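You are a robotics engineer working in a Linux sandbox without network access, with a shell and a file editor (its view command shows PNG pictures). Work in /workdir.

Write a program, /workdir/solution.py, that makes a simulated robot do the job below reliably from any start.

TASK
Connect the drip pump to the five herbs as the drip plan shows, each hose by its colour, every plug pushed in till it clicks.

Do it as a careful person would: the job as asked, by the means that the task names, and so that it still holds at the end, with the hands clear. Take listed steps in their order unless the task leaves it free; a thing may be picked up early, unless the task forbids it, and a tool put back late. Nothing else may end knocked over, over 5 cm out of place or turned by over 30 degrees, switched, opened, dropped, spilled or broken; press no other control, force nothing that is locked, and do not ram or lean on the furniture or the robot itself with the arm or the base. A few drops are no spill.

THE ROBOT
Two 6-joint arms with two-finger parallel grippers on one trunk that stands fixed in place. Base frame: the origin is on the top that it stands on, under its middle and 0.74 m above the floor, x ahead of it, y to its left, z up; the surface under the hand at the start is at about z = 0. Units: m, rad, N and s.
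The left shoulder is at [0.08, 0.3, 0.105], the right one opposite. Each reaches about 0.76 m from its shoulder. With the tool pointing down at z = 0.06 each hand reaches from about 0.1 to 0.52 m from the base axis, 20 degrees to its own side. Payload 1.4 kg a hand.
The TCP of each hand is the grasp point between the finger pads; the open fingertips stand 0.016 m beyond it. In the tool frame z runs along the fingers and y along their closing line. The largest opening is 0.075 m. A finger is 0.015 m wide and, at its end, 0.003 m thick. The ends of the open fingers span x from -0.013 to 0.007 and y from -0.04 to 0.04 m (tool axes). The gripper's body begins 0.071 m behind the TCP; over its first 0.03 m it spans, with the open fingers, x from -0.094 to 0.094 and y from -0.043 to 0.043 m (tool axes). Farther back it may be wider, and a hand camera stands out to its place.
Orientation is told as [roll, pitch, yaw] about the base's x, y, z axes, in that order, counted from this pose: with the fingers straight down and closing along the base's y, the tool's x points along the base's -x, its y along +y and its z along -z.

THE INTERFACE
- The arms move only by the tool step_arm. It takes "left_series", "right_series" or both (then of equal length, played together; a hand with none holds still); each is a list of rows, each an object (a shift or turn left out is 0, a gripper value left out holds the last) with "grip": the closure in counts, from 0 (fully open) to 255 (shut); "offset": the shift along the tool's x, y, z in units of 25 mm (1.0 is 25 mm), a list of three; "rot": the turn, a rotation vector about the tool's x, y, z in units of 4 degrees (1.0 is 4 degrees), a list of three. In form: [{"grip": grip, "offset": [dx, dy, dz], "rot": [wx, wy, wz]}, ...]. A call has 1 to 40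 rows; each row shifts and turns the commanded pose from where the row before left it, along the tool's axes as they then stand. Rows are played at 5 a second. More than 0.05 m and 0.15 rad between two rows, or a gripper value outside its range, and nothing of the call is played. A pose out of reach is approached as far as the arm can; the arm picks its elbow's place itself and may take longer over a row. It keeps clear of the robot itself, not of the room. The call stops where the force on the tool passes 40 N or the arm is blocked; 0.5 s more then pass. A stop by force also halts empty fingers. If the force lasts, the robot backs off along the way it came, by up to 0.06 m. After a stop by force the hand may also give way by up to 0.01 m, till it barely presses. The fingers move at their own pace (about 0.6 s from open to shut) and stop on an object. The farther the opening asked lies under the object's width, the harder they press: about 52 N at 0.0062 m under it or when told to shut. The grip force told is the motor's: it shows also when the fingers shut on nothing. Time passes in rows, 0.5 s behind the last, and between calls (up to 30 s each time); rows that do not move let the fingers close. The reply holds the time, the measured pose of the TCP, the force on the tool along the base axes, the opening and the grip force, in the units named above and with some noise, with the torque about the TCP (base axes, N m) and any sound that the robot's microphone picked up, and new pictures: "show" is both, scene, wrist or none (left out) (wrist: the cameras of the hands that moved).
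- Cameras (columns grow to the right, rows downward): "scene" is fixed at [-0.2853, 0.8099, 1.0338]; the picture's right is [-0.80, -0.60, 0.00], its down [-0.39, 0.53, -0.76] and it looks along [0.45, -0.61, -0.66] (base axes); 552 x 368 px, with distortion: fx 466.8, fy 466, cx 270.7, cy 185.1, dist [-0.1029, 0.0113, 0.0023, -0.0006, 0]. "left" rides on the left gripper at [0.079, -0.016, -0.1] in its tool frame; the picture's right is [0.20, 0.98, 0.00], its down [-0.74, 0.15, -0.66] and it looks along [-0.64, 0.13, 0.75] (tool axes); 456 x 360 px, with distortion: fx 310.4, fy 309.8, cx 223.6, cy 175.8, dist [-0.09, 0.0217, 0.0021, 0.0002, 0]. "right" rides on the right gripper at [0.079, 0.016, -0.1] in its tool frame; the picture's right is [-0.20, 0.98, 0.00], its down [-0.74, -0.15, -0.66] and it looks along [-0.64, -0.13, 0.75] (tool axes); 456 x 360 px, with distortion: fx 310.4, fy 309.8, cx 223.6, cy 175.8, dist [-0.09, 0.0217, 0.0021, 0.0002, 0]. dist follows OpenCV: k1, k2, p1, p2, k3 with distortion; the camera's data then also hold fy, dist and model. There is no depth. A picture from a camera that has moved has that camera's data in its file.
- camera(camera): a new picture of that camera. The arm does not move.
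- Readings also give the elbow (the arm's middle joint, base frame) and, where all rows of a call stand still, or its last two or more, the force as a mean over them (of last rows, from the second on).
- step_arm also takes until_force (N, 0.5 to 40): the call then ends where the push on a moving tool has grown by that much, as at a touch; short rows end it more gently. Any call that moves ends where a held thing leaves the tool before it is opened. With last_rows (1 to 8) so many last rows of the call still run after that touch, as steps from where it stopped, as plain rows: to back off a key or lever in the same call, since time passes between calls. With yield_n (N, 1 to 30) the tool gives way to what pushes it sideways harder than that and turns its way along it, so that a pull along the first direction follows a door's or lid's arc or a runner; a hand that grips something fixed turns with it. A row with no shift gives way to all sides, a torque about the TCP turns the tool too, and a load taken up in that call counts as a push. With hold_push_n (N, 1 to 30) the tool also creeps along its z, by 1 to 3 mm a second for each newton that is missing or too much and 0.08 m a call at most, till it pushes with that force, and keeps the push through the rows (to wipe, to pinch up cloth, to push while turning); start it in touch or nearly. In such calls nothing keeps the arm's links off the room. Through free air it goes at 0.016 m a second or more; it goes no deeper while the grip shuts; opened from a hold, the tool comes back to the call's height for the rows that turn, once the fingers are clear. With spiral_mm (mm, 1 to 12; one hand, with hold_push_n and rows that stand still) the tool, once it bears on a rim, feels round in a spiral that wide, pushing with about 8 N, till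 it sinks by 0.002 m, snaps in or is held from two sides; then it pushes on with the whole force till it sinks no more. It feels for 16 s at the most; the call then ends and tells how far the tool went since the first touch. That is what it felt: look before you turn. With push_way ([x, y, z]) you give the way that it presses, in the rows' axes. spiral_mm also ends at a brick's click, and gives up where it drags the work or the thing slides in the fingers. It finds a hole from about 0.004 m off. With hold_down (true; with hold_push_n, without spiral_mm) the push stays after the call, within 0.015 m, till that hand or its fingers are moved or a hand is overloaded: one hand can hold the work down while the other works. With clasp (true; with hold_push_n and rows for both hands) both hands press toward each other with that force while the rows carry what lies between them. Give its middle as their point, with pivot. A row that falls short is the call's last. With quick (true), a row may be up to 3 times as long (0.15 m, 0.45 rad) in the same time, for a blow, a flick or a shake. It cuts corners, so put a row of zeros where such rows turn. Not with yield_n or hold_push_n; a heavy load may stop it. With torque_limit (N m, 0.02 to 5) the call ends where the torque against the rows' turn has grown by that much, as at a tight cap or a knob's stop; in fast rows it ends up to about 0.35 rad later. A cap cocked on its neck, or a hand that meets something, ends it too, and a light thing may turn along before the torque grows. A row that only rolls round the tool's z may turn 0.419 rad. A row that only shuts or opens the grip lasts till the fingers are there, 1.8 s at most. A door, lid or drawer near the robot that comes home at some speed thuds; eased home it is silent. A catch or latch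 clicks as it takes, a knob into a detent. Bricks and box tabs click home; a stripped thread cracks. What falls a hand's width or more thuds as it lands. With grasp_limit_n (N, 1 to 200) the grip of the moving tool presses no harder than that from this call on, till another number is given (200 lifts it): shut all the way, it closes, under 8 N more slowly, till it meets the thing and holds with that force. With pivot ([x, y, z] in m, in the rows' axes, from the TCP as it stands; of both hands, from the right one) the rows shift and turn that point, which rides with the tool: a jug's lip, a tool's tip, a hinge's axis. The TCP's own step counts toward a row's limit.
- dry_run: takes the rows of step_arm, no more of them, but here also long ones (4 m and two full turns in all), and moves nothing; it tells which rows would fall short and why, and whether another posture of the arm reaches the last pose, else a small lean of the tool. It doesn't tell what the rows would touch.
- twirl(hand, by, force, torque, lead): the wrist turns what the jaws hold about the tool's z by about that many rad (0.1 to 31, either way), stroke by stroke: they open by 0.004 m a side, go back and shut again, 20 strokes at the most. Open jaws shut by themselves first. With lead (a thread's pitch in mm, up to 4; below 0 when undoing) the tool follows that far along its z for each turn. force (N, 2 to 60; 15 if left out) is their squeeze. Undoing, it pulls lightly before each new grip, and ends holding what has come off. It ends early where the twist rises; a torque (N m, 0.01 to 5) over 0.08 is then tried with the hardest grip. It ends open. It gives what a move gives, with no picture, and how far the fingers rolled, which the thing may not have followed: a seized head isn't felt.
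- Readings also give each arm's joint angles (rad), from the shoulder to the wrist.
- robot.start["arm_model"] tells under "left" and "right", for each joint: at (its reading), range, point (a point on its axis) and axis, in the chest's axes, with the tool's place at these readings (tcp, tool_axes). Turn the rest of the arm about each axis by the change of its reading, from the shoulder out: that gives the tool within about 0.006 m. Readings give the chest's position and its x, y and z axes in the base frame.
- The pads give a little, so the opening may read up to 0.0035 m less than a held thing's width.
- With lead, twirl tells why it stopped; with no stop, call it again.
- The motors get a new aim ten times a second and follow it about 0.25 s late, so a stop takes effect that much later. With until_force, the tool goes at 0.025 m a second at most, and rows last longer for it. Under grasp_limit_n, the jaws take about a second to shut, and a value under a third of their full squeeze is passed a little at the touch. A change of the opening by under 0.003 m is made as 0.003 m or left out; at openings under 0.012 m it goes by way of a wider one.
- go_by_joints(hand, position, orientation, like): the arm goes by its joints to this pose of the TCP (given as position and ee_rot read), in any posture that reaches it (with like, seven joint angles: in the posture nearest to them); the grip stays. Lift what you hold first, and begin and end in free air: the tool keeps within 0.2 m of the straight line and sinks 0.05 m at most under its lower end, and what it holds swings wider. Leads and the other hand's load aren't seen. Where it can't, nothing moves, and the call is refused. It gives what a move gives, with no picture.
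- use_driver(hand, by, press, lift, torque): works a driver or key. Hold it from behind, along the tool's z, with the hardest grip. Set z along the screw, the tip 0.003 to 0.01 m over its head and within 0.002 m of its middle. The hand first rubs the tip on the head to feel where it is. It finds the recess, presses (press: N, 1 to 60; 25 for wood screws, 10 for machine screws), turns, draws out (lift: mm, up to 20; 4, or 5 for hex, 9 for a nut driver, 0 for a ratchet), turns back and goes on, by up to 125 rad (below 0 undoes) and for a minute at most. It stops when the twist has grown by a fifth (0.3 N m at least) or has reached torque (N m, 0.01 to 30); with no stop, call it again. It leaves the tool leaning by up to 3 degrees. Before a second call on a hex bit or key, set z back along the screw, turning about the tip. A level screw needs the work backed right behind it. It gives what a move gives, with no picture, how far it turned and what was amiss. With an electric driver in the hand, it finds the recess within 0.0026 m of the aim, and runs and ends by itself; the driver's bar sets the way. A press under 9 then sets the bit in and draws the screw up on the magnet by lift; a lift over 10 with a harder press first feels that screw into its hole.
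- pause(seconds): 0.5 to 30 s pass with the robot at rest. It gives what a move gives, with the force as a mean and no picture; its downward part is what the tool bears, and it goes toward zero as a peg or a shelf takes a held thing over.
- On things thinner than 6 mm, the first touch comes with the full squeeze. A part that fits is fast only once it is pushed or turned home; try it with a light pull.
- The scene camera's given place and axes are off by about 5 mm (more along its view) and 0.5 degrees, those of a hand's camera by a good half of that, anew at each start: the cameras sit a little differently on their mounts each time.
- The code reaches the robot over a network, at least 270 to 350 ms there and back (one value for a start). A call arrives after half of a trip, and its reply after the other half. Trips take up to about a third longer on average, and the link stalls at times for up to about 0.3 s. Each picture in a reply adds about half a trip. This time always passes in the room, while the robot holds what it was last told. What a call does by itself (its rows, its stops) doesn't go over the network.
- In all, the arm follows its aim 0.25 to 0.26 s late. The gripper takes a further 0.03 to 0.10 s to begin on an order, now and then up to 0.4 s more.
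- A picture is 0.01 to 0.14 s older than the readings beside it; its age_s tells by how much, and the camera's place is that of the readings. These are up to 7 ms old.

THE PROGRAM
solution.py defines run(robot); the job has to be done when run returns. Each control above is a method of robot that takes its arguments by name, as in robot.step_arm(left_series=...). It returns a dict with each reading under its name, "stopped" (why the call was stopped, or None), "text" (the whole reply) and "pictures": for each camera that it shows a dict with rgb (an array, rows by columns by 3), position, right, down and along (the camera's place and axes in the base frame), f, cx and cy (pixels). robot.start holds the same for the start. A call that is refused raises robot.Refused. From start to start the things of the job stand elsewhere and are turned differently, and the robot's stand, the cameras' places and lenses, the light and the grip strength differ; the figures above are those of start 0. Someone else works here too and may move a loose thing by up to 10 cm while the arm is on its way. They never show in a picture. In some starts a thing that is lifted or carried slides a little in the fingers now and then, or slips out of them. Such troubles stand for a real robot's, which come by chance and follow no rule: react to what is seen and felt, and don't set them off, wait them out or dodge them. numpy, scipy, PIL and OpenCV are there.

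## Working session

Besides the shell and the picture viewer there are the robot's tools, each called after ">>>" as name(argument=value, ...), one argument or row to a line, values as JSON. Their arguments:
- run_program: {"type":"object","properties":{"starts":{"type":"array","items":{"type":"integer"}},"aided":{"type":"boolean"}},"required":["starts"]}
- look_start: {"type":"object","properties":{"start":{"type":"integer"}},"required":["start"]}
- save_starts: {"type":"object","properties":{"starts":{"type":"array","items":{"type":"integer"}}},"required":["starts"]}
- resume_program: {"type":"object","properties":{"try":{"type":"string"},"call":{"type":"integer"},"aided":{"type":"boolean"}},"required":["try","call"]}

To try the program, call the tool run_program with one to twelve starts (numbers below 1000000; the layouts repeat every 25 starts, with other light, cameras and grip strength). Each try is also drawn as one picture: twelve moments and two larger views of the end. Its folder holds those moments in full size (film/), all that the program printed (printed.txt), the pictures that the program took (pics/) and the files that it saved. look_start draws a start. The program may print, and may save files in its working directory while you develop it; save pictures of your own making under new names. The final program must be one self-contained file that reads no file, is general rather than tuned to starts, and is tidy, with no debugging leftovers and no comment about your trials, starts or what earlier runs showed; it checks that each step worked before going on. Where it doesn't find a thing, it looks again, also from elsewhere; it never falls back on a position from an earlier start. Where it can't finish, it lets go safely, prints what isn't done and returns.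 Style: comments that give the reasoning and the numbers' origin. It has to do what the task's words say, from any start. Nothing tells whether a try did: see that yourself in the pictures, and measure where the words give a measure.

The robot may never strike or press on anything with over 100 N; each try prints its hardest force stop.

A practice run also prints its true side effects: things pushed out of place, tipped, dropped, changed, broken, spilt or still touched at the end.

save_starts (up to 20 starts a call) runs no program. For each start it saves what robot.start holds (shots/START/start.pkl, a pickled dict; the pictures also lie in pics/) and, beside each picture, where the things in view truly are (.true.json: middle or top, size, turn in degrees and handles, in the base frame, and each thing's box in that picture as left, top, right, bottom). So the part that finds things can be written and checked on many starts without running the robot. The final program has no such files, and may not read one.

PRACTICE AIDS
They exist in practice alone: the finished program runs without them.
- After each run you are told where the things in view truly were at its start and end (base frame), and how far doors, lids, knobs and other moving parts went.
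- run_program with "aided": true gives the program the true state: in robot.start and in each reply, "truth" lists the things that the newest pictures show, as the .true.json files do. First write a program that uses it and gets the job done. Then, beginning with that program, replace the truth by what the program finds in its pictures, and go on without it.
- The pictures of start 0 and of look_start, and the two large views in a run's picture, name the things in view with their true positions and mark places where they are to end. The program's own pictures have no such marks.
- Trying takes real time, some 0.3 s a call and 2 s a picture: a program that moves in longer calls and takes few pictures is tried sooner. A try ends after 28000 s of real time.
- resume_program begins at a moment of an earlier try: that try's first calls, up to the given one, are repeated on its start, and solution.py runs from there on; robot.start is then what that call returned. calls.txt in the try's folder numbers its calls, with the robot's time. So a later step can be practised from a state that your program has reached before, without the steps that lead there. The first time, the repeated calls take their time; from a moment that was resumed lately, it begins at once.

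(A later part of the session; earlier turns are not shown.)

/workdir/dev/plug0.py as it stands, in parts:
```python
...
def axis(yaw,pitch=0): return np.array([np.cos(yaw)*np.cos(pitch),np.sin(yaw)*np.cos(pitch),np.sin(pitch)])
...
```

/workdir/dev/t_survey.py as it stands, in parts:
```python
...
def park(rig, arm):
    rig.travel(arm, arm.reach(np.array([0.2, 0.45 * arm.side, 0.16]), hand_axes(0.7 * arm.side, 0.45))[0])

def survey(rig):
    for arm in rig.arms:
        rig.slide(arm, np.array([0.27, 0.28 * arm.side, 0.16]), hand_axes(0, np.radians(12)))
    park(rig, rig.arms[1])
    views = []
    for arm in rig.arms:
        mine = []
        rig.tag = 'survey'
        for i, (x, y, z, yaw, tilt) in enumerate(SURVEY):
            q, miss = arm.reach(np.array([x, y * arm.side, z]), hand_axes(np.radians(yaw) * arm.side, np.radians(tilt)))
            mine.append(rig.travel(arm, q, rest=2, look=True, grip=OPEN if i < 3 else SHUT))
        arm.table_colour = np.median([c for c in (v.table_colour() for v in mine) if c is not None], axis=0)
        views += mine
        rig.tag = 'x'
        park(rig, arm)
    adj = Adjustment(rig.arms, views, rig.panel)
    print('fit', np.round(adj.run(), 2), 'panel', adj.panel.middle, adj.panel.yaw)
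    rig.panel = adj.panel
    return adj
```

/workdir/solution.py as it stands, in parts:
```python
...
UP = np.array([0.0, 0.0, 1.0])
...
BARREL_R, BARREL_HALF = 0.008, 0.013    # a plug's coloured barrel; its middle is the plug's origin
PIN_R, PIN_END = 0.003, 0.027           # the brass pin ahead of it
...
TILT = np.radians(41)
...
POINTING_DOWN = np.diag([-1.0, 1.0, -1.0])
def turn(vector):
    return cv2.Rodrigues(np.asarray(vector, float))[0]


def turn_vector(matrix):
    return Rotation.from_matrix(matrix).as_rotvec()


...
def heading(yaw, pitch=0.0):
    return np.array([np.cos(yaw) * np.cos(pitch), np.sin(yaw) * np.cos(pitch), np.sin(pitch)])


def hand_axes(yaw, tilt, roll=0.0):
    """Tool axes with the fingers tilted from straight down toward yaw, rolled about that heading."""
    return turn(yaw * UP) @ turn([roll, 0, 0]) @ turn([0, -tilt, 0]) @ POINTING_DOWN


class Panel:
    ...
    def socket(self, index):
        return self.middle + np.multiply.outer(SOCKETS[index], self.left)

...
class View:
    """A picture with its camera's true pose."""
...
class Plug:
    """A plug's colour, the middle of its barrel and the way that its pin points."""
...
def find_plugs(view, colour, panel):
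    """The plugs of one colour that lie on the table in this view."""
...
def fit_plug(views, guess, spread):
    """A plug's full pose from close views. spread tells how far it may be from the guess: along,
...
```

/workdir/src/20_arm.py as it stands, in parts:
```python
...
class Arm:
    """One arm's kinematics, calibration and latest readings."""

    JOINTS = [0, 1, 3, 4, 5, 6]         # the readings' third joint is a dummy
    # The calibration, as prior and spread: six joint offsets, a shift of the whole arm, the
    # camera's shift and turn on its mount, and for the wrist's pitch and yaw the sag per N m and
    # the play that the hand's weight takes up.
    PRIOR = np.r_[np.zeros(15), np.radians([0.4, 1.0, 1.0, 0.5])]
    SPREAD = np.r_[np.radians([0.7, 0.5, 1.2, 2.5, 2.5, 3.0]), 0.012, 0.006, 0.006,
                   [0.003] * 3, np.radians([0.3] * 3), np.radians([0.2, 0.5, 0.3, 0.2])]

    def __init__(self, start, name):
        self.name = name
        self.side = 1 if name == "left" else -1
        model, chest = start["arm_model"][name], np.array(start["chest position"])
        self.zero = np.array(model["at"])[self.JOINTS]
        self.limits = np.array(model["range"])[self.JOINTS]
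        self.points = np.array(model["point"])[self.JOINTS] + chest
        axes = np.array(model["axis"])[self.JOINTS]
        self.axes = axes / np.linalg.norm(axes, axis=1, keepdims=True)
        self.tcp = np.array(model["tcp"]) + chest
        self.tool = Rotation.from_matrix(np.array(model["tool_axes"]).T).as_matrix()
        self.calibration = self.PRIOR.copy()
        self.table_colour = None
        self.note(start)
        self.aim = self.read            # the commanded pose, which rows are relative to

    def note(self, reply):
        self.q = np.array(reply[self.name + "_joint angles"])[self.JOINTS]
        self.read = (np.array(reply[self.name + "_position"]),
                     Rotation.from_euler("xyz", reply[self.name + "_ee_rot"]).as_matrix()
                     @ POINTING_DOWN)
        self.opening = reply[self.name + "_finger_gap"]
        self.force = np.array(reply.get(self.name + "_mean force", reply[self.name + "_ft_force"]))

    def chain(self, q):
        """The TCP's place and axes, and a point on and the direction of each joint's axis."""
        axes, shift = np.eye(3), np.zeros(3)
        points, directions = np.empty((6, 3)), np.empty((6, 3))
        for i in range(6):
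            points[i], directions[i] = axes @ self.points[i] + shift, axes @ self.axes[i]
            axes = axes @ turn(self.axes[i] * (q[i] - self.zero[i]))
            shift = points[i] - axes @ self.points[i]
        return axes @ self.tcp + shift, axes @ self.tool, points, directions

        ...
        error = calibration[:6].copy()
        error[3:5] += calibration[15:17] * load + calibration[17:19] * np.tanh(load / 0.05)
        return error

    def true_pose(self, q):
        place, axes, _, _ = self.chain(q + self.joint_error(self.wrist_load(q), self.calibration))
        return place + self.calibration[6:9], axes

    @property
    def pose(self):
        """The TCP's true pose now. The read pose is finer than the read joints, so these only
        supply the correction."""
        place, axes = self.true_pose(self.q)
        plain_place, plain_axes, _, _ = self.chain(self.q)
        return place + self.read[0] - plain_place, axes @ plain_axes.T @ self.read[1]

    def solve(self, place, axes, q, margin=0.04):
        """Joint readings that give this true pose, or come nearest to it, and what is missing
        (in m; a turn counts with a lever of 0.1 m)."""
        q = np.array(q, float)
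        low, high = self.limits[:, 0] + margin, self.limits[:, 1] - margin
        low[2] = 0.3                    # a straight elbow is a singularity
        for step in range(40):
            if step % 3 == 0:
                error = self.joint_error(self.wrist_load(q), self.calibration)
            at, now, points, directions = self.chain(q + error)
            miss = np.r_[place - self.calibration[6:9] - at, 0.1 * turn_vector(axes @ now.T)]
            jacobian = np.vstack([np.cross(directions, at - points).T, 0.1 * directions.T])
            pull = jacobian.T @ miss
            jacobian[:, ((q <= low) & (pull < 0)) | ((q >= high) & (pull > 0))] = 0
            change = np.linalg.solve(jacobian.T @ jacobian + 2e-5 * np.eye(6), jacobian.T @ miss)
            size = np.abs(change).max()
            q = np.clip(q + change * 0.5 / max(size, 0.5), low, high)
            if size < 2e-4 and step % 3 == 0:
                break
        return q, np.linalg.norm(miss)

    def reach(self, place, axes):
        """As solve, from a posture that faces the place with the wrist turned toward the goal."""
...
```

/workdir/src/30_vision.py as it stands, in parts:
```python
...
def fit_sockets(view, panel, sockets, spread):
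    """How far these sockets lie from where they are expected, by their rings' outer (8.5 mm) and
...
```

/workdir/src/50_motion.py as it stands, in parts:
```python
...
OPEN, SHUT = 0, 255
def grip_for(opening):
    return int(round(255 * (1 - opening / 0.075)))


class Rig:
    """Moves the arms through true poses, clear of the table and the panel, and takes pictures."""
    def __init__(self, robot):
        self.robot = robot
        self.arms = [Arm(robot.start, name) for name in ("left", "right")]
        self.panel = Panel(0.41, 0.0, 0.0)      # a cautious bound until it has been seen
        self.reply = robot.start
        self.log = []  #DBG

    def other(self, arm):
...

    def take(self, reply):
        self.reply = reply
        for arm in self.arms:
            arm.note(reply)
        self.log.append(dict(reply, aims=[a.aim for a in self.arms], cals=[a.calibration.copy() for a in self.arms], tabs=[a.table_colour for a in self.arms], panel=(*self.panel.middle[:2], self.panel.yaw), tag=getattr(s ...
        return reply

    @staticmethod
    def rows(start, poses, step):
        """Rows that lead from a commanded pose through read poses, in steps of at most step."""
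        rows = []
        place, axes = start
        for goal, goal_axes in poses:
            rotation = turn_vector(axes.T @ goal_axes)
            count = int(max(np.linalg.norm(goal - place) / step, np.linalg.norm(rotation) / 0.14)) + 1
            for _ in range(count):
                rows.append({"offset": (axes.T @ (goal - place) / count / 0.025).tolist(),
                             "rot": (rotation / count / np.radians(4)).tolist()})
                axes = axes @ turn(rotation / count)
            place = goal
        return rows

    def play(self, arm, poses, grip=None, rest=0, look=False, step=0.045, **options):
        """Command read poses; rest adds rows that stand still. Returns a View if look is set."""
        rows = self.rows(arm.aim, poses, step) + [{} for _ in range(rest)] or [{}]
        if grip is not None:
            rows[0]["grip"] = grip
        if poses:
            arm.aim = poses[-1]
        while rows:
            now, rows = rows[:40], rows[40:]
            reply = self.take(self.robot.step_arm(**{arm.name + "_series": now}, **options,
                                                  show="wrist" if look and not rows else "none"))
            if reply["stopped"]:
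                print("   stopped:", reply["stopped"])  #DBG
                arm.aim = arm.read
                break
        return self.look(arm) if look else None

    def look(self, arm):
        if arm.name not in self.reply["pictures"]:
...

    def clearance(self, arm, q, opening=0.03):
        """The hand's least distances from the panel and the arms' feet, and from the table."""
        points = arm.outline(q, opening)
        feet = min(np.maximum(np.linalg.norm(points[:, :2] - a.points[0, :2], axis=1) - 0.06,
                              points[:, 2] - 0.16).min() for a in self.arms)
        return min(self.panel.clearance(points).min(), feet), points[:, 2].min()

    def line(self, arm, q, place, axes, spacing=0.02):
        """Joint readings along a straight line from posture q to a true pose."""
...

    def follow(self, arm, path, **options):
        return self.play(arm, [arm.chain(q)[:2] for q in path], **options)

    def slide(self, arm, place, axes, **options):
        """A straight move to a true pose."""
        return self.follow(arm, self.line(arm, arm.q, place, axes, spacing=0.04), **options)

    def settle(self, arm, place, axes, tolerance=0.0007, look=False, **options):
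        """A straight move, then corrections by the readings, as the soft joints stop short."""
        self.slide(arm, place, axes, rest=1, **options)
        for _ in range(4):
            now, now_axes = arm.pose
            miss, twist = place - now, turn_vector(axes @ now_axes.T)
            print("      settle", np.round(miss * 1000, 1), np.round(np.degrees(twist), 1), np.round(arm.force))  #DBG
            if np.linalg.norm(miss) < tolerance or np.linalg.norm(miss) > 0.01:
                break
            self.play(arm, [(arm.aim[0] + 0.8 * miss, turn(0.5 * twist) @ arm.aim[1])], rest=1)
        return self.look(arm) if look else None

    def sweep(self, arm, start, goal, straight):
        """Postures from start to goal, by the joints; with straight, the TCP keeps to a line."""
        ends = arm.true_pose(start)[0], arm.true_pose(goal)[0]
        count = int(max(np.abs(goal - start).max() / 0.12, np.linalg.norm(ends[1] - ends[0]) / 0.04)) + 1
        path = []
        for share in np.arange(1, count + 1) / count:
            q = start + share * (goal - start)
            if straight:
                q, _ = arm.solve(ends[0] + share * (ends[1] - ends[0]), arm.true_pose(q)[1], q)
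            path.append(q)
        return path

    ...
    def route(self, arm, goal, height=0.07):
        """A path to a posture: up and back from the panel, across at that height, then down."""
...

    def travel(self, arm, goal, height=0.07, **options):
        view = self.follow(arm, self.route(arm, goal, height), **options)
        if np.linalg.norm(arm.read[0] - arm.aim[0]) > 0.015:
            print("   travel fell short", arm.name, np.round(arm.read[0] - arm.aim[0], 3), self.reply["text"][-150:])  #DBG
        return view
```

```bash
cd /workdir && python - <<'E'
import re
s=open('src/20_arm.py').read()
s=s.replace('''                   [0.003] * 3, np.radians([0.3] * 3), np.radians([0.2, 0.5, 0.3, 0.2])]
''','''                   [0.003] * 3, np.radians([0.3] * 3), np.radians([0.2, 0.5, 0.3, 0.2])]
    # Measured: the joints give like springs (N m per rad), and friction makes each trail its
    # command by a fixed angle.
    STIFFNESS = np.array([250, 250, 250, 15, 17, 15])
    FRICTION = np.array([0.002, 0.0055, 0.0055, 0.009, 0.008, 0.008])
''')
s=s.replace('''        self.aim = self.read            # the commanded pose, which rows are relative to
''','''        self.aim_at_reading()

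    def aim_at_reading(self):
        self.command, self.aim = self.q, self.read      # as joints, and as the pose rows start from
        self.slack = np.zeros(6)        # how far each joint trails its command through friction
''')
old=s[s.index('    def note(self, reply):'):s.index('    def chain(self, q):')]
new='''    def note(self, reply):
        self.opening = reply[self.name + "_finger_gap"]
        self.read = (np.array(reply[self.name + "_position"]),
                     Rotation.from_euler("xyz", reply[self.name + "_ee_rot"]).as_matrix()
                     @ POINTING_DOWN)
        # The pose is told more finely than the joints, so these are refined to agree with it.
        q = np.array(reply[self.name + "_joint angles"])[self.JOINTS]
        miss, jacobian = self.miss(q, *self.read)
        self.q = q + np.linalg.solve(jacobian.T @ jacobian + 2e-5 * np.eye(6), jacobian.T @ miss)
        self.force = np.array(reply.get(self.name + "_mean force", reply[self.name + "_ft_force"]))  #DBG

'''
s=s.replace(old,new)
old=s[s.index('    @property\n    def pose'):s.index('    def solve(')]
new='''    @property
    def pose(self):
        return self.true_pose(self.q)

    def miss(self, q, place, axes):
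        """What posture q lacks of a pose, and the Jacobian; turns count with a lever of 0.1 m."""
        at, now, points, directions = self.chain(q)
        return (np.r_[place - at, 0.1 * turn_vector(axes @ now.T)],
                np.vstack([np.cross(directions, at - points).T, 0.1 * directions.T]))

'''
s=s.replace(old,new)
s=s.replace('''        """Joint readings that give this true pose, or come nearest to it, and what is missing
        (in m; a turn counts with a lever of 0.1 m)."""''','''        """Joint readings that give this true pose, or come nearest to it, and the miss left."""''')
s=s.replace('''            at, now, points, directions = self.chain(q + error)
            miss = np.r_[place - self.calibration[6:9] - at, 0.1 * turn_vector(axes @ now.T)]
            jacobian = np.vstack([np.cross(directions, at - points).T, 0.1 * directions.T])
''','''            miss, jacobian = self.miss(q + error, place - self.calibration[6:9], axes)
''')
open('src/20_arm.py','w').write(s)

s=open('src/50_motion.py').read()
old=s[s.index('    def take(self, reply):'):s.index('    def clearance(self')]
new='''    def take(self, reply):
        self.reply = reply
        self.heard += "".join(line for line in reply["text"].splitlines() if line.startswith("heard"))
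        for arm in self.arms:
            arm.note(reply)
        self.record()  #DBG
        return reply

    def record(self):  #DBG
        self.log.append(dict(self.reply, aims=[a.aim for a in self.arms], commands=[a.command for a in self.arms], slacks=[a.slack for a in self.arms], cals=[a.calibration.copy() for a in self.arms], tabs=[a.table_colour for a in self.arms], panel=(*self.panel.middle[:2], self.panel.yaw), tag=getattr(self, "tag", "")))  #DBG
  #DBG
    def follow(self, arm, path, grip=None, rest=0, look=False, step=0.045):
        """Command these postures in turn, in rows of at most step; rest adds rows that stand still.
        With look, it returns the hand camera's View."""
        rows = []
        for q in path:
            (place, axes), (goal, goal_axes) = arm.aim, arm.chain(q)[:2]
            rotation = turn_vector(axes.T @ goal_axes)
            count = int(max(np.linalg.norm(goal - place) / step, np.linalg.norm(rotation) / 0.14)) + 1
            for _ in range(count):
                rows.append({"offset": (axes.T @ (goal - place) / count / 0.025).tolist(),
                             "rot": (rotation / count / np.radians(4)).tolist()})
                axes = axes @ turn(rotation / count)
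            arm.slack = np.clip(arm.slack + q - arm.command, -Arm.FRICTION, Arm.FRICTION)
            arm.command, arm.aim = q, (goal, goal_axes)
        rows = rows + [{} for _ in range(rest)] or [{}]
        if grip is not None:
            rows[0]["grip"] = grip
        while rows:
            now, rows = rows[:40], rows[40:]
            reply = self.take(self.robot.step_arm(**{arm.name + "_series": now},
                                                  show="wrist" if look and not rows else "none"))
            if reply["stopped"]:
                print("   stopped:", reply["stopped"])  #DBG
                arm.aim_at_reading()
                break
        return self.look(arm) if look else None

    def look(self, arm):
        pictures = self.reply["pictures"]
        if arm.name not in pictures:
            pictures = self.robot.camera(camera=arm.name)["pictures"]
            self.reply = dict(self.reply, pictures=pictures); self.record()  #DBG
        return View(pictures[arm.name], arm)

    def reset_aim(self, arm):
        """Rows are relative to a commanded pose that the robot doesn't tell, and a stop changes it.
        One absolute move, to where the hand is, makes it known again."""
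        reply = self.reply
        arm.aim_at_reading()
        try:
            self.take(self.robot.go_by_joints(hand=arm.name, position=reply[arm.name + "_position"],
                                              orientation=reply[arm.name + "_ee_rot"],
                                              like=reply[arm.name + "_joint angles"]))
        except self.robot.Refused as refusal:
            print(f"The {arm.name} arm's aim stays as it is: {refusal}")

'''
s=s.replace(old,new)
s=s.replace('''        self.reply = robot.start
''','''        self.reply = robot.start
        self.heard = ""
''')
old=s[s.index('    def follow(self, arm, path, **options):'):s.index('    def sweep(self')]
new='''    def slide(self, arm, place, axes, **options):
        """A straight move to a true pose; the hand ends a few millimetres short."""
        return self.follow(arm, self.line(arm, arm.q, place, axes, spacing=0.04), **options)

    def settle(self, arm, place, axes, tolerance=0.0006, tries=4):
        """A short straight move to a true pose, with each joint's friction taken up first, repeated
        till the readings agree. Returns what is still missing."""
        for attempt in range(tries):
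            path = self.line(arm, arm.q, place, axes)
            move = path[-1] - arm.q
            # Joints that are right to about 0.2 mm at the fingers are left alone.
            wanted = np.abs(move) > [0.0006, 0.0006, 0.0006, 0.0012, 0.0012, 0.008]
            lead = arm.command - arm.q + wanted * (Arm.FRICTION * np.sign(move) - arm.slack)
            self.follow(arm, [q + lead for q in [arm.q] + path], rest=2)
            now, now_axes = arm.pose
            miss = place - now
            print("      settle", np.round(miss * 1000, 1), np.round(np.degrees(turn_vector(axes @ now_axes.T)), 1), np.round(arm.force))  #DBG
            if np.linalg.norm(miss) < tolerance or np.linalg.norm(miss) > 0.008 and attempt:
                break                   # there, or blocked
        return miss

'''
s=s.replace(old,new)
old=s[s.index('    def travel(self'):]
new='''    def travel(self, arm, goal, height=0.07, **options):
        return self.follow(arm, self.route(arm, goal, height), **options)

'''
s=s.replace(old,new)
open('src/50_motion.py','w').write(s)
E
cat > dev/t5.py <<'E'
class Grasp:
    def __init__(self, seat, axis, reverse=False):
        self.seat, self.axis, self.reverse = seat, axis, reverse

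    @classmethod
    def planned(cls, tilt=TILT, roll=0.0, reverse=False, back=0.0065):
        up, forward = np.array([-np.sin(tilt), 0, -np.cos(tilt)]), np.array([-np.cos(tilt), 0, np.sin(tilt)])
        depth = (BARREL_R - 0.0015 - 0.011 * abs(np.sin(roll))) / np.cos(roll)
        return cls(np.array([0.007, 0, 0.016]) + depth * up + back * forward, -forward if reverse else forward, reverse)

    def pose(self, place, yaw, pitch=0.0, roll=0.0):
        up = np.cross(self.axis, [0, -1.0 if self.reverse else 1.0, 0]); up /= np.linalg.norm(up)
        axes = turn(yaw * UP) @ turn([0, -pitch, 0]) @ turn([roll, 0, 0]) @ np.array([self.axis, np.cross(up, self.axis), up])
        return place - axes @ self.seat, axes
    def plug(self, colour, pose):
        return Plug(colour, pose[0] + pose[1] @ self.seat, pose[1] @ self.axis)

def show(p): return '%s %s yaw %.1f pitch %.1f q %.2f' % (p.colour, np.round(p.place * 1000, 1), np.degrees(p.yaw), np.degrees(p.pitch), getattr(p, 'quality', 0))
def showg(g): return 'seat %s tilt %.1f skew %.1f' % (np.round(g.seat * 1000, 1), np.degrees(np.arctan2(g.axis[2], -g.axis[0])), np.degrees(g.axis[1]))

def in_hand(view, colour, grasp, spread=(0.003, 0.0008, 0.002, 0.015, 0.06)):
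    plug = fit_plug([view], grasp.plug(colour, view.tool), np.array(spread))
    g = Grasp(view.tool[1].T @ (plug.place - view.tool[0]), view.tool[1].T @ plug.axis, grasp.reverse)
    print('  in hand', showg(g), 'q %.2f' % plug.quality)
    return g

def pick(rig, arm, plug, grasp):
    place, axes = grasp.pose(plug.place, plug.yaw)
    q, miss = arm.reach(place + 0.06 * UP, axes)
    print('pick', arm.name, show(plug), 'miss %.4f' % miss, showg(grasp))
    rig.tag = 'hover1'
    v1 = rig.travel(arm, q, grip=grip_for(0.03), rest=2, look=True)
    plug = min(find_plugs(v1, plug.colour, rig.panel), key=lambda p: np.linalg.norm(p.place - plug.place))
    print('  seen', show(plug))
    place, axes = grasp.pose(plug.place, plug.yaw)
    rig.tag = 'hover2'
    rig.settle(arm, place + 0.024 * UP, axes, tolerance=0.002)
    v2 = rig.look(arm)
    plug = fit_plug([v1, v2], plug, np.array([0.003, 0.002, 0.0015, 0.1, 0.06]))
    print('  fit ', show(plug))
    place, axes = grasp.pose(plug.place, plug.yaw)
    rig.tag = 'down'
    rig.settle(arm, place, axes, tolerance=0.001, tries=3)
    rig.tag = 'shut'
    rig.follow(arm, [], grip=SHUT, rest=1)
    print('  gap', arm.opening)
    now, now_axes = arm.pose
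    g = Grasp(now_axes.T @ (plug.place - now) * [1, 0, 1], now_axes.T @ heading(np.arctan2(*(now_axes @ grasp.axis)[1::-1]), plug.pitch))
    print('  expect ', showg(g))
    rig.tag = 'lifted'
    v = rig.slide(arm, place + 0.07 * UP, axes, rest=1, look=True)
    return in_hand(v, plug.colour, g)

def push(rig, arm, grasp, socket):
    panel = rig.panel
    rig.heard = ''
    goal = grasp.pose(socket, panel.yaw)[1]
    trim = np.zeros(3)
    start = grasp.plug('', arm.pose)
    lead = arm.command - arm.q
    pin = grasp.seat + PIN_END * grasp.axis
    tip0 = arm.pose[0] + arm.pose[1] @ pin
    depth = panel.inward @ (tip0 - socket)
    for force in (2, 5, 8, 11, 14, 17, 20, 23, 26, 29, 32, 35):
        place, axes = arm.pose
        tip = place + axes @ pin
        depth = panel.inward @ (tip - socket)
        trimmed = turn(trim) @ goal
        want = tip0 + (max(depth, 0.004) - panel.inward @ (tip0 - socket)) * panel.inward
        q = arm.solve(want - trimmed @ pin, trimmed, arm.q)[0]
        _, _, points, directions = arm.chain(q)
        torque = np.cross(directions, want - points) @ panel.inward * force
        give = torque / Arm.STIFFNESS
        give[3:5] += arm.calibration[15:17] * torque[3:5]
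        rig.follow(arm, [q + lead + give], rest=1, step=0.004)
        place, axes = arm.pose
        qq = arm.q.copy(); qq[3:5] -= arm.calibration[15:17] * torque[3:5]
        place, axes = arm.true_pose(qq)
        twist = turn_vector(goal @ axes.T)
        trim = np.clip(trim + 0.7 * twist, -0.12, 0.12)
        print('    F', force, 'tip', np.round((place + axes @ pin - socket) * 1000, 1), 'twist', np.round(np.degrees(twist), 1), 'trim', np.round(np.degrees(trim), 1), np.round(arm.force), arm.opening, rig.heard)
        if 'snap' in rig.heard or rig.reply['stopped']:
            break
    # relax
    qq = arm.solve(place, axes, arm.q)[0]
    rig.follow(arm, [qq + lead + give * 0.1], rest=2, step=0.015)
    place, axes = arm.pose
    print('    relaxed tip', np.round((place + axes @ pin - socket) * 1000, 1), 'twist', np.round(np.degrees(turn_vector(goal @ axes.T)), 1), np.round(arm.force))
    return 'snap' in rig.heard

def insert(rig, arm, colour, grasp, index):
    panel = rig.panel
    target = panel.socket(index)
    place, axes = grasp.pose(target - (PIN_END + 0.012) * panel.inward - 0.012 * UP - 0.0067 * arm.side * panel.left, panel.yaw)
    q, miss = arm.reach(place + 0.015 * UP - 0.008 * panel.inward, axes)
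    rig.tag = 'pre'
    rig.travel(arm, q, rest=1)
    rig.tag = 'low'
    rig.settle(arm, place, axes, tolerance=0.0015)
    view = rig.look(arm)
    grasp = in_hand(view, colour, grasp)
    off, quality = fit_sockets(view, panel, target[None], np.array([0.001, 0.003, 0.003]))
    print('  ring', np.round(off * 1000, 1), 'q %.2f' % quality)
    target = target + off
    rig.tag = 'aligned'
    rig.settle(arm, *grasp.pose(target - (PIN_END + 0.004) * panel.inward, panel.yaw))
    view = rig.look(arm)
    g2 = in_hand(view, colour, grasp, (0.002, 0.0005, 0.001, 0.01, 0.03))
    off, quality = fit_sockets(view, panel, target[None], np.array([0.001, 0.0015, 0.0015]))
    print('  ring', np.round(off * 1000, 1), 'q %.2f' % quality)
    rig.tag = 'pushed'
    ok = push(rig, arm, grasp, target)
    rig.look(arm)
    now, now_axes = arm.pose
    rig.tag = 'opened'
    rig.follow(arm, [], grip=grip_for(0.026), rest=2)
    print('  opened', np.round((arm.pose[0] - now) * 1000, 1), np.round(arm.force))
    rig.tag = 'away'
    v = rig.slide(arm, now + 0.035 * UP - 0.015 * panel.inward, now_axes, rest=1, look=True)
    p = fit_plug([v], Plug(colour, target - BARREL_HALF * panel.inward, panel.inward), np.array([0.003, 0.002, 0.002, 0.04, 0.04]))
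    print('  seated', show(p), np.round((p.place - target) * 1000, 1), 'snap', ok)

def run(robot):
    rig = Rig(robot)
    try:
        adj = survey(rig)
        L, R = rig.arms
        for colour, side, arm, index in (('green', -1, L, 4), ('white', 1, R, 3), ('yellow', -1, L, 5), ('red', -1, L, 2)):
            plug = [p for p in adj.plugs if p.colour == colour and p.place[1] * side > 0][0]
            g = pick(rig, arm, plug, Grasp.planned())
            insert(rig, arm, colour, g, index)
            park(rig, arm)
    finally:
        pickle.dump((robot.start, rig.log), open('log.pkl', 'wb'))
E
python - <<'E'
s=open('/workdir/dev/t_survey.py').read()
s=s.replace('''hand_axes(0, np.radians(12)))
''','''hand_axes(0, np.radians(12)), rest=2)
        print('lag', np.round((arm.command - arm.q) * 1000)); rig.reset_aim(arm); print('lag', np.round((arm.command - arm.q) * 1000), rig.reply['text'][-200:])
''')
open('/workdir/dev/t_survey.py','w').write(s)
E
cat src/[1-5]*.py dev/t_survey.py dev/t5.py > solution.py; python -c "import solution"
```

```text
(no output)
```

>>> run_program(
  starts=[0],
)

```text
start 0: the program ran to its end; ended at 350 s after 161 calls; force stops 5, the hardest at 56 N; side effects: none; picture: runs/018_start0/film.png
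truly, at the start (base frame, m): blue hose middle [0.397, -0.14, 0.004]; blue plug middle [0.401, -0.375, 0.008], turned 39.0 degrees; yellow hose middle [0.17, 0.051, 0.004]; yellow plug middle [0.205, 0.283, 0.008], turned 23.0 degrees; yellow plug middle [0.136, -0.181, 0.008], turned 41.0 degrees; red hose middle [0.372, -0.038, 0.004]; red plug middle [0.364, 0.196, 0.008], turned 111.0 degrees; red plug middle [0.381, -0.272, 0.008], turned 20.0 degrees; white hose middle [0.224, -0.104, 0.004]; white plug middle [0.238, 0.13, 0.008], turned 12.0 degrees; white plug middle [0.211, -0.339, 0.008], turned 6.0 degrees; green hose middle [0.32, -0.032, 0.004]; green plug middle [0.305, 0.202, 0.008], turned 11.0 degrees; green plug middle [0.333, -0.267, 0.008], turned 15.0 degrees
truly, at the end (base frame, m): blue hose middle [0.398, -0.14, 0.004]; blue plug middle [0.405, -0.375, 0.008], turned 1.0 degrees; yellow hose middle [0.208, 0.467, 0.004]; red hose middle [0.375, -0.05, 0.004]; red plug middle [0.385, -0.285, 0.01], turned 91.0 degrees; white hose middle [0.249, -0.161, 0.006]; white plug middle [0.404, 0.002, 0.013], turned 164.0 degrees; white plug middle [0.197, -0.374, 0.008], turned 7.0 degrees; green hose middle [0.287, 0.059, 0.007]; green plug middle [0.281, 0.279, 0.008], turned 164.0 degrees; green plug middle [0.41, -0.123, 0.008], turned 51.0 degrees
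ft hand): the force on the tool passed its limit at 56 N (the readings are from after the stop); the commanded pose is now the measured one
      settle [ 15.8 -17.4  30. ] [-0.1 -6.5  0.6] [2. 0. 5.]
  fit  red [ 369.7 -275.4    9.5] yaw -82.0 pitch -5.4 q 0.33
      settle [ 7.6 -2.1 14.2] [-0.5  0.2  1.2] [-5.  8. 28.]
      settle [ 5.2 -1.8  4.4] [0.4 0.1 0.1] [-4.  2. 20.]
      settle [ 4.5 -2.1  1.8] [1.1 0.1 0. ] [-3. -2. 14.]
  gap 0.0
  expect  seat [-4.7 -0.  16.3] tilt 47.7 skew -0.2
   stopped: stopped in row 7 (left hand): the force on the tool passed its limit at 50 N (the readings are from after the stop); the commanded pose is now the measured one
  in hand seat [-4.6  0.7 14.9] tilt 48.0 skew 0.2 q 0.19
   stopped: stopped in row 9 (left hand): the force on the tool passed its limit at 54 N (the readings are from after the stop); the commanded pose is now the measured one
      settle [-30.4 144.1 -37.5] [ 21.8 -18.3  71.3] [-8.  0.  4.]
      settle [-3.7 -6.5  0.6] [-0.9  2.6 -0.8] [0. 1. 1.]
      settle [-2.3 -0.2 -2.4] [ 0.1  0.2 -0.8] [-3.  5. -0.]
      settle [1.2 0.5 0.7] [ 0.  -0.2  0.8] [ 2. -5. -0.]
  in hand seat [-1.6  1.  17.3] tilt 52.5 skew 0.3 q 0.21
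  ring [ 0.3 -2.7  0.1] q 0.09
      settle [0.4 1.9 0.7] [-0.  -0.3  0.2] [ 2. -5. -0.]
      settle [-0.5 -0.7  1.4] [-0.3  0.1 -0.2] [ 3. -5. -0.]
      settle [ 1.5 -2.5  1.6] [-0.4  0.   0. ] [ 2. -3. -1.]
      settle [-2.1  1.3 -1.7] [0.5 0.1 0.2] [-2.  4. -1.]
  in hand seat [ 0.   1.8 17.3] tilt 51.7 skew 0.8 q 0.31
  ring [-0.6  2.4 -1.5] q 0.48
    F 2 tip [ 5.9 -2.2  5.3] twist [0.2 0.3 0. ] trim [0.1 0.2 0. ] [-2.  2. -0.] 0.0 
    F 5 tip [13.9 -3.4  8.9] twist [ 0.8  1.  -0.7] trim [ 0.7  0.9 -0.5] [-3.  4. -0.] 0.0 
    F 8 tip [22.4 -2.8 12.5] twist [-0.5  0.9 -0.1] trim [ 0.3  1.6 -0.6] [-10.  -3.   8.] 0.0 
    F 11 tip [23.  -1.5 10.4] twist [-1.3 -1.2  1. ] trim [-0.6  0.7  0.1] [-28.   4.  11.] 0.0 
    F 14 tip [23.2 -1.   9.7] twist [-0.9 -1.   1.1] trim [-1.2  0.   0.9] [-28.  -2.  16.] 0.0 
   stopped: stopped in row 4 (left hand): the force on the tool passed its limit at 42 N (the readings are from after the stop); the commanded pose is now the measured one
    F 17 tip [18.7 -5.5  8.9] twist [-1.1 -1.5  1.9] trim [-2.  -1.   2.2] [-6. -3.  5.] 0.0 
    relaxed tip [21.5 -9.6 14.7] twist [ 0.3 -2.   2.2] [-1.  1. -2.]
  opened [-0.2 -0.1  0.1] [-1.  1. -2.]
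  seated red [406.5  -8.   51.4] yaw 0.9 pitch -2.3 q 0.35 [-11.9   0.6   1.3] snap False
```

```bash
cd /workdir; head -c 9000 runs/018_start0/printed.txt
```

```text
lag [  6.   5.  -6. -10.  11.  14.]
lag [-0.  0. -0.  0. -0. -0.] s: [0.239, 0.393, 0.0, 1.251, 1.36, 1.588, 0.199]
right_elbow: [0.1772, -0.2711, 0.349]
chest position: [0.0001, -0.0002, 0.1051]
chest axes: [[1.0, 0.0, 0.0001], [0.0, 1.0, 0.0], [-0.0001, 0.0, 1.0]]
lag [-17.  -2.  -7.   5.  -1. -23.]
lag [-0. -0. -0.  1.  1. -0.] angles: [0.108, -0.244, 0.0, 1.892, 1.269, 1.592, 0.113]
right_elbow: [0.0169, -0.305, 0.3612]
chest position: [0.0001, -0.0002, 0.1051]
chest axes: [[1.0, 0.0, 0.0], [0.0, 1.0, 0.0], [0.0, 0.0, 1.0]]
fit [0.3  0.23] panel [ 0.41805921 -0.00589538  0.05      ] -0.007219868492612591
pick left green [ 318.1 -268.9    8.7] yaw -87.9 pitch 0.0 q 0.00 miss 0.0000 seat [-2.2  0.  15.4] tilt 41.0 skew 0.0
  seen green [ 319.9 -275.7    8. ] yaw -86.8 pitch 0.0 q 0.00
      settle [-2.2 -0.7 -2.5] [ 0.1  0.1 -0.2] [ 0. -1.  0.]
      settle [-0.6 -0.2  1.8] [ 0.  -0.  -0.1] [ 4. -8.  1.]
  fit  green [ 319.4 -273.1   10.1] yaw -86.9 pitch -1.1 q 0.46
      settle [ 0.  -0.2 -2.2] [ 0.6 -0.  -0.1] [ 4. -7.  1.]
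      settle [-0.1  2.6 -0.8] [ 0.4 -0.   0. ] [-4.  7. -1.]
      settle [-1.2 -1.6 -0.3] [-0.5 -0.1 -0.3] [-1.  2. -0.]
  gap 0.0147
  expect  seat [-3.4 -0.  16.7] tilt 41.6 skew 0.0
  in hand seat [-3.9  1.  17.3] tilt 38.6 skew -0.2 q 0.46
      settle [ 0.   1.9 -1.5] [ 0.3  0.1 -0.1] [-1.  1.  2.]
      settle [-0.3  0.7 -0. ] [ 0.3  0.4 -0.1] [ 3. -7. -0.]
  in hand seat [-2.6  1.1 17.4] tilt 43.3 skew 0.2 q 0.49
  ring [ 0.1 -0.1  1.4] q 0.75
      settle [0.9 1.  0. ] [ 0.1 -0.4 -0.1] [ 3. -6.  0.]
      settle [ 0.3 -0.2  0.3] [-0.2 -0.1  0. ] [ 3. -7.  0.]
  in hand seat [-1.9  1.3 17.1] tilt 43.6 skew 0.0 q 0.41
  ring [0.  0.8 0.5] q 0.20
    F 2 tip [4.7 2.8 1.8] twist [ 0.2  0.5 -0.4] trim [ 0.1  0.3 -0.3] [-6.  2. -2.] 0.0147 
    F 5 tip [4.  2.6 1.7] twist [-0.2 -0.6  0.4] trim [ 0.  -0.1  0. ] [-7.  0. -1.] 0.0147 
    F 8 tip [3.2 2.6 0.6] twist [-0.1 -1.   0.5] trim [-0.1 -0.7  0.4] [-11.   4.   1.] 0.0147 
    F 11 tip [ 2.3  2.3 -0.2] twist [ 0.  -1.2  0.7] trim [-0.  -1.6  0.9] [-13.   4.   1.] 0.0147 
    F 14 tip [ 1.5  2.6 -1.2] twist [-0.2 -1.   0.4] trim [-0.2 -2.3  1.2] [-18.   7.  -1.] 0.0147 
    F 17 tip [ 1.2  3.  -1.9] twist [-0.2 -0.7  0.3] trim [-0.3 -2.8  1.4] [-18.  -6.   6.] 0.0147 
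    F 20 tip [ 0.5  3.1 -3.1] twist [-0.1 -1.1  0.4] trim [-0.3 -3.6  1.7] [-25.   6.   1.] 0.0147 
    F 23 tip [ 0.5  3.3 -3.9] twist [-0.3 -0.4  0.2] trim [-0.5 -3.9  1.8] [-25.  -5.   7.] 0.0147 
    F 26 tip [-0.3  3.5 -5.2] twist [-0.1 -0.7  0.2] trim [-0.6 -4.4  2. ] [-35.  10.   1.] 0.0147 
    F 29 tip [-0.7  3.9 -6. ] twist [-0.1 -0.3  0.3] trim [-0.6 -4.6  2.2] [-32.  -4.   9.] 0.0147 
    F 32 tip [-1.4  4.3 -7. ] twist [-0.  -0.8  0.1] trim [-0.6 -5.1  2.3] [-38.   2.   5.] 0.0147 
   stopped: stopped in row 3 (left hand): the force on the tool passed its limit at 40 N (the readings are from after the stop); the commanded pose is now the measured one
    F 35 tip [-10.2  -2.1 -11.4] twist [ 0.5 -2.7  1.9] trim [-0.3 -6.9  3.6] [-6.  2. -1.] 0.0147 
    relaxed tip [ 5.6  8.1 -1.2] twist [-0.1  0.9 -0.5] [-2. -3. -1.]
  opened [ 2.5 -1.   1.2] [-0. -1. -2.]
  seated green [412.2 -88.9  54.9] yaw -2.0 pitch -6.0 q 0.43 [-5.4 -3.   3.6] snap False
pick right white [225.5 122.6  12.4] yaw 83.0 pitch 0.0 q 0.00 miss 0.0000 seat [-2.2  0.  15.4] tilt 41.0 skew 0.0
  seen white [225.6 132.4   8. ] yaw 81.0 pitch 0.0 q 0.00
      settle [ 0.7 -0.8  0.4] [ 0.3 -0.  -0. ] [ 1. -1.  2.]
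  fit  white [225.7 129.8   8.2] yaw 81.8 pitch -0.1 q 0.50
      settle [-3.1 -3.2 -4.7] [-1.1  0.3  0.2] [-1. -1.  6.]
      settle [-0.7 -4.3 -3.5] [-1.4  0.7 -0.4] [-1. -2.  9.]
      settle [-2.4 -3.9 -4. ] [-1.   0.6 -0.1] [-2. -5.  6.]
  gap 0.0145
  expect  seat [ 4.2  0.  15.3] tilt 42.1 skew 0.0
  in hand seat [ 2.2 -1.1 20.3] tilt 43.4 skew 0.3 q 0.52
      settle [-0.1 -0.1  0.1] [0.3 0.1 0.1] [-1.  1.  2.]
  in hand seat [ 7.1 -0.2 12.4] tilt 42.6 skew -0.4 q 0.70
  ring [ 0.   0.2 -0.2] q 0.61
      settle [-2.8 -1.6 -3. ] [-0.6  0.5  0.2] [-3. -3. -1.]
      settle [ 1.3 -0.3  1.3] [ 0.3 -0.1 -0.3] [0. 0. 2.]
      settle [-0.8  0.3 -2.8] [-0.1  0.1 -0.1] [ 2.  3. -1.]
      settle [ 1.9 -0.2  4.2] [ 0.5 -0.4 -0.3] [ 0. -0.  2.]
  in hand seat [ 8.2 -0.5 11.2] tilt 43.2 skew -0.5 q 0.72
  ring [ 0.   1.2 -0.3] q 0.37
    F 2 tip [ 2.2 -0.6 -5.9] twist [-0.3 -0.5 -0. ] trim [-0.2 -0.4 -0. ] [-6. -2.  2.] 0.0145 
    F 5 tip [ 1.6  0.2 -6.6] twist [-0.2 -0.9 -0.2] trim [-0.4 -1.  -0.1] [-9. -4.  1.] 0.0145 
    F 8 tip [ 0.8  0.7 -7.3] twist [-0.2 -0.6 -0.3] trim [-0.5 -1.4 -0.4] [-5.  2.  0.] 0.0145 
    F 11 tip [ 0.2  1.2 -7.6] twist [-0.2 -0.7 -0.4] trim [-0.7 -1.9 -0.7] [-7. -0.  1.] 0.0145 
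    F 14 tip [ 0.1  1.4 -7.6] twist [ 0.  -0.2 -0.3] trim [-0.7 -2.1 -0.9] [-10.   2.   1.] 0.0145 
    F 17 tip [-0.4  2.  -8.3] twist [-0.1 -0.4 -0.5] trim [-0.7 -2.4 -1.3] [-21.  -7.  -1.] 0.0145 
    F 20 tip [-0.6  2.  -8.6] twist [-0.1 -0.6 -0.4] trim [-0.8 -2.8 -1.6] [-16.   1.   3.] 0.0145 
    F 23 tip [-1.   2.1 -9.3] twist [-0.1 -0.6 -0.5] trim [-0.9 -3.2 -1.9] [-19.   3.   5.] 0.0145 
    F 26 tip [-1.   2.4 -9.9] twist [-0.  -0.5 -0.5] trim [-0.9 -3.6 -2.2] [-29.  -4.   1.] 0.0145 
    F 29 tip [ -1.4   2.7 -10.2] twist [ 0.1 -0.5 -0.3] trim [-0.9 -3.9 -2.4] [-29.  -4.   1.] 0.0145 
    F 32 tip [ -1.7   2.6 -10.5] twist [ 0.  -0.5 -0.3] trim [-0.9 -4.3 -2.6] [-27.   2.   2.] 0.0145 
   stopped: stopped in row 4 (right hand): the arm was blocked; the commanded pose is now the measured one
    F 35 tip [ -8.6   5.8 -15. ] twist [-0.3 -2.  -1.3] trim [-1.1 -5.7 -3.5] [-4.  1. -1.] 0.0145 
    relaxed tip [ 2.1  0.7 -5.7] twist [-0.   1.9  0.1] [ 3.  5. -0.]
  opened [0.8 1.4 1.4] [3. 5. 0.]
  seated white [405.7 -43.9  51.1] yaw 1.5 pitch -1.4 q 0.32 [-12.1   1.8   1.3] snap False
pick left yellow [ 121.  -186.1    8.3] yaw -99.7 pitch 0.0 q 0.00 miss 0.0000 seat [-2.2  0.  15.4] tilt 41.0 skew 0.0
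  seen yellow [ 123.9 -189.     8. ] yaw -99.5 pitch 0.0 q 0.00
      settle [-0.3 -1.8  0.1] [-0.2  0.1 -0.4] [0. 0. 2.]
  fit  yellow [ 123.2 -188.2    9. ] yaw -98.1 pitch -2.1 q 0.50
      settle [-0.8 -3.9 -1.4] [-0.8 -0.4  0.3] [ 1.  7. 11.]
      settle [-0.3 -3.9 -0.9] [-0.8 -0.3  0.2] [ 3.  9. 17.]
      settle [ 0.  -3.9 -0.3] [-0.8 -0.3 -0.2] [ 3. 15. 21.]
  gap 0.0147
  expect  seat [ 5.4 -0.  11.3] tilt 45.4 skew -0.0
  in hand seat [ 0.9  0.9 13.2] tilt 44.9 skew -0.1 q 0.58
      settle [-1.8  1.9 -1.3] [-0.3  0.4  0.2] [-4. -0. -1.]
      settle [-0.6 -1.6 -1.4] [-0.1  0.4 -0. ] [-2. -2. -1.]
      settle [-0.3 -0.1 -0.3] [-0.3  0.1  0.2] [-3.  0. -0.]
  in hand seat [ 0.4  1.1 13.6] tilt 44.6 skew 1.3 q 0.57
  ring [ 0.6 -0.1 -1.3] q 0.57
      settle [-0.  -2.   0.3] [ 0.1  0.  -0.1] [-2. -2. -1.]
      settle [1.8 3.  1.6] [-0.4 -0.4  0.4] [ 4.  2. -0.]
      settle [-0.9 -1.4  0.1] [-0.1  0.2 -0. ] [-3. -2. -0.]
      settle [-1.4 -0.5 -2.9] [-0.2  0.4  0.1] [ 1.  0. -3.]
  in hand seat [ 0.9  1.2 14.1] tilt 45.5 skew 1.2 q 0.49
  ring [ 0.4 -1.4  2.9] q 0.12
    F 2 tip [ 1.6 -0.2  3.8] twist [-0.3 -0.5  0. ] trim [-0.2 -0.4  0. ] [-7. -0. -1.] 0.0147 
    F 5 tip [1.  1.4 2.2] twist [-0.3 -0.6 -0.2] trim [-0.4 -0.8 -0.1] [-4. -1.  1.] 0.0147 
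    F 8 tip [0.6 1.  2.4] twist [-0.2 -0.6 -0.1] trim [-0.6 -1.2 -0.2] [-3.  1.  1.] 0.0147 
    F 11 tip [0.3 2.  2.8] twist [ 0.2  0.  -0.1] trim [-0.4 -1.2 -0.3] [-5.  0. -1.] 0.0147 
    F 14 tip [0.3 1.3 2.4] twist [ 0.  -0.1 -0.2] trim [-0.4 -1.3 -0.4] [-14.   2.  -0.] 0.0147 
    F 17 tip [-0.4  2.1  2.6] twist [ 0.  -0.1 -0.2] trim [-0.4 -1.4 -0.6] [-14.  -2.  -4.] 0.0147 
    F 20 tip [-0.6  2.1  2.6] twist [ 0.  -0.2 -0.1] trim [-0.4 -1.5 -0.7] [-16.   0.  -5.] 0.0147 
    F 23 tip [-1.1  2.7  1.9] twist [ 0.2 -0.3 -0.3] trim [-0.2 -1.7 -0.9] [-23.  -4.  -3.] 0.0147 
    F 26 tip [-1.   2.6  1.9] twist [ 0.2 -0.5 -0.3] trim [-0.1 -2.1 -1. ] [-31.  -2.  -7.] 0.0147 
   stopped: stopped in row 4 (left hand): the arm was blocked; the commanded pose is now the measured one
    F 29 tip [-6.5  2.7 -2.8] twist [ 0.4 -1.7 -0.6] trim [ 0.2 -3.3 -1.5] [-2. -0. -2.] 0.0147 
    relaxed tip [ 2.1 -3.1 -3.9] twist [ 0.4 -2.1  1.3] [-9. -0. -1.]
  opened [9.3 1.8 6.4] [-4. -0. -1.]
  seated yellow [408.4 376.6  50.7] yaw -1.5 pitch -1.6 q 0.34 [-13.    2.6   2. ] snap False
pick left red [ 367.5 -275.3    7.7] yaw -90.5 pitch 0.0 q 0.00 miss 0.1847 seat [-2.2  0.  15.4] tilt 41.0 skew 0.0
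  seen red [ 369.2 -276.7    8. ] yaw -86.4 pitch 0.0 q 0.00
      settle [ 16.3 -23.2  -8.2] [-1.6 -0.6  0. ] [ 3. -4.  0.]
   stopped: stopped in row 6 (left hand): the force on the tool passed its limit at 56 N (the readings are from after the stop); the commanded pose is now the measured one
      settle [ 15.8 -17.4  30. ] [-0.1 -6.5  0.6] [2. 0. 5.]
  fit  red [ 369.7 -275.4    9.5] yaw -82.0 pitch -5.4 q 0.33
      settle [ 7.6 -2.1 14.2] [-0.5  0.2  1.2] [-5.  8. 28.]
      settle [ 5.2 -1.8  4.4] [0.4 0.1 0.1] [-4.  2. 20.]
      settle [ 4.
```

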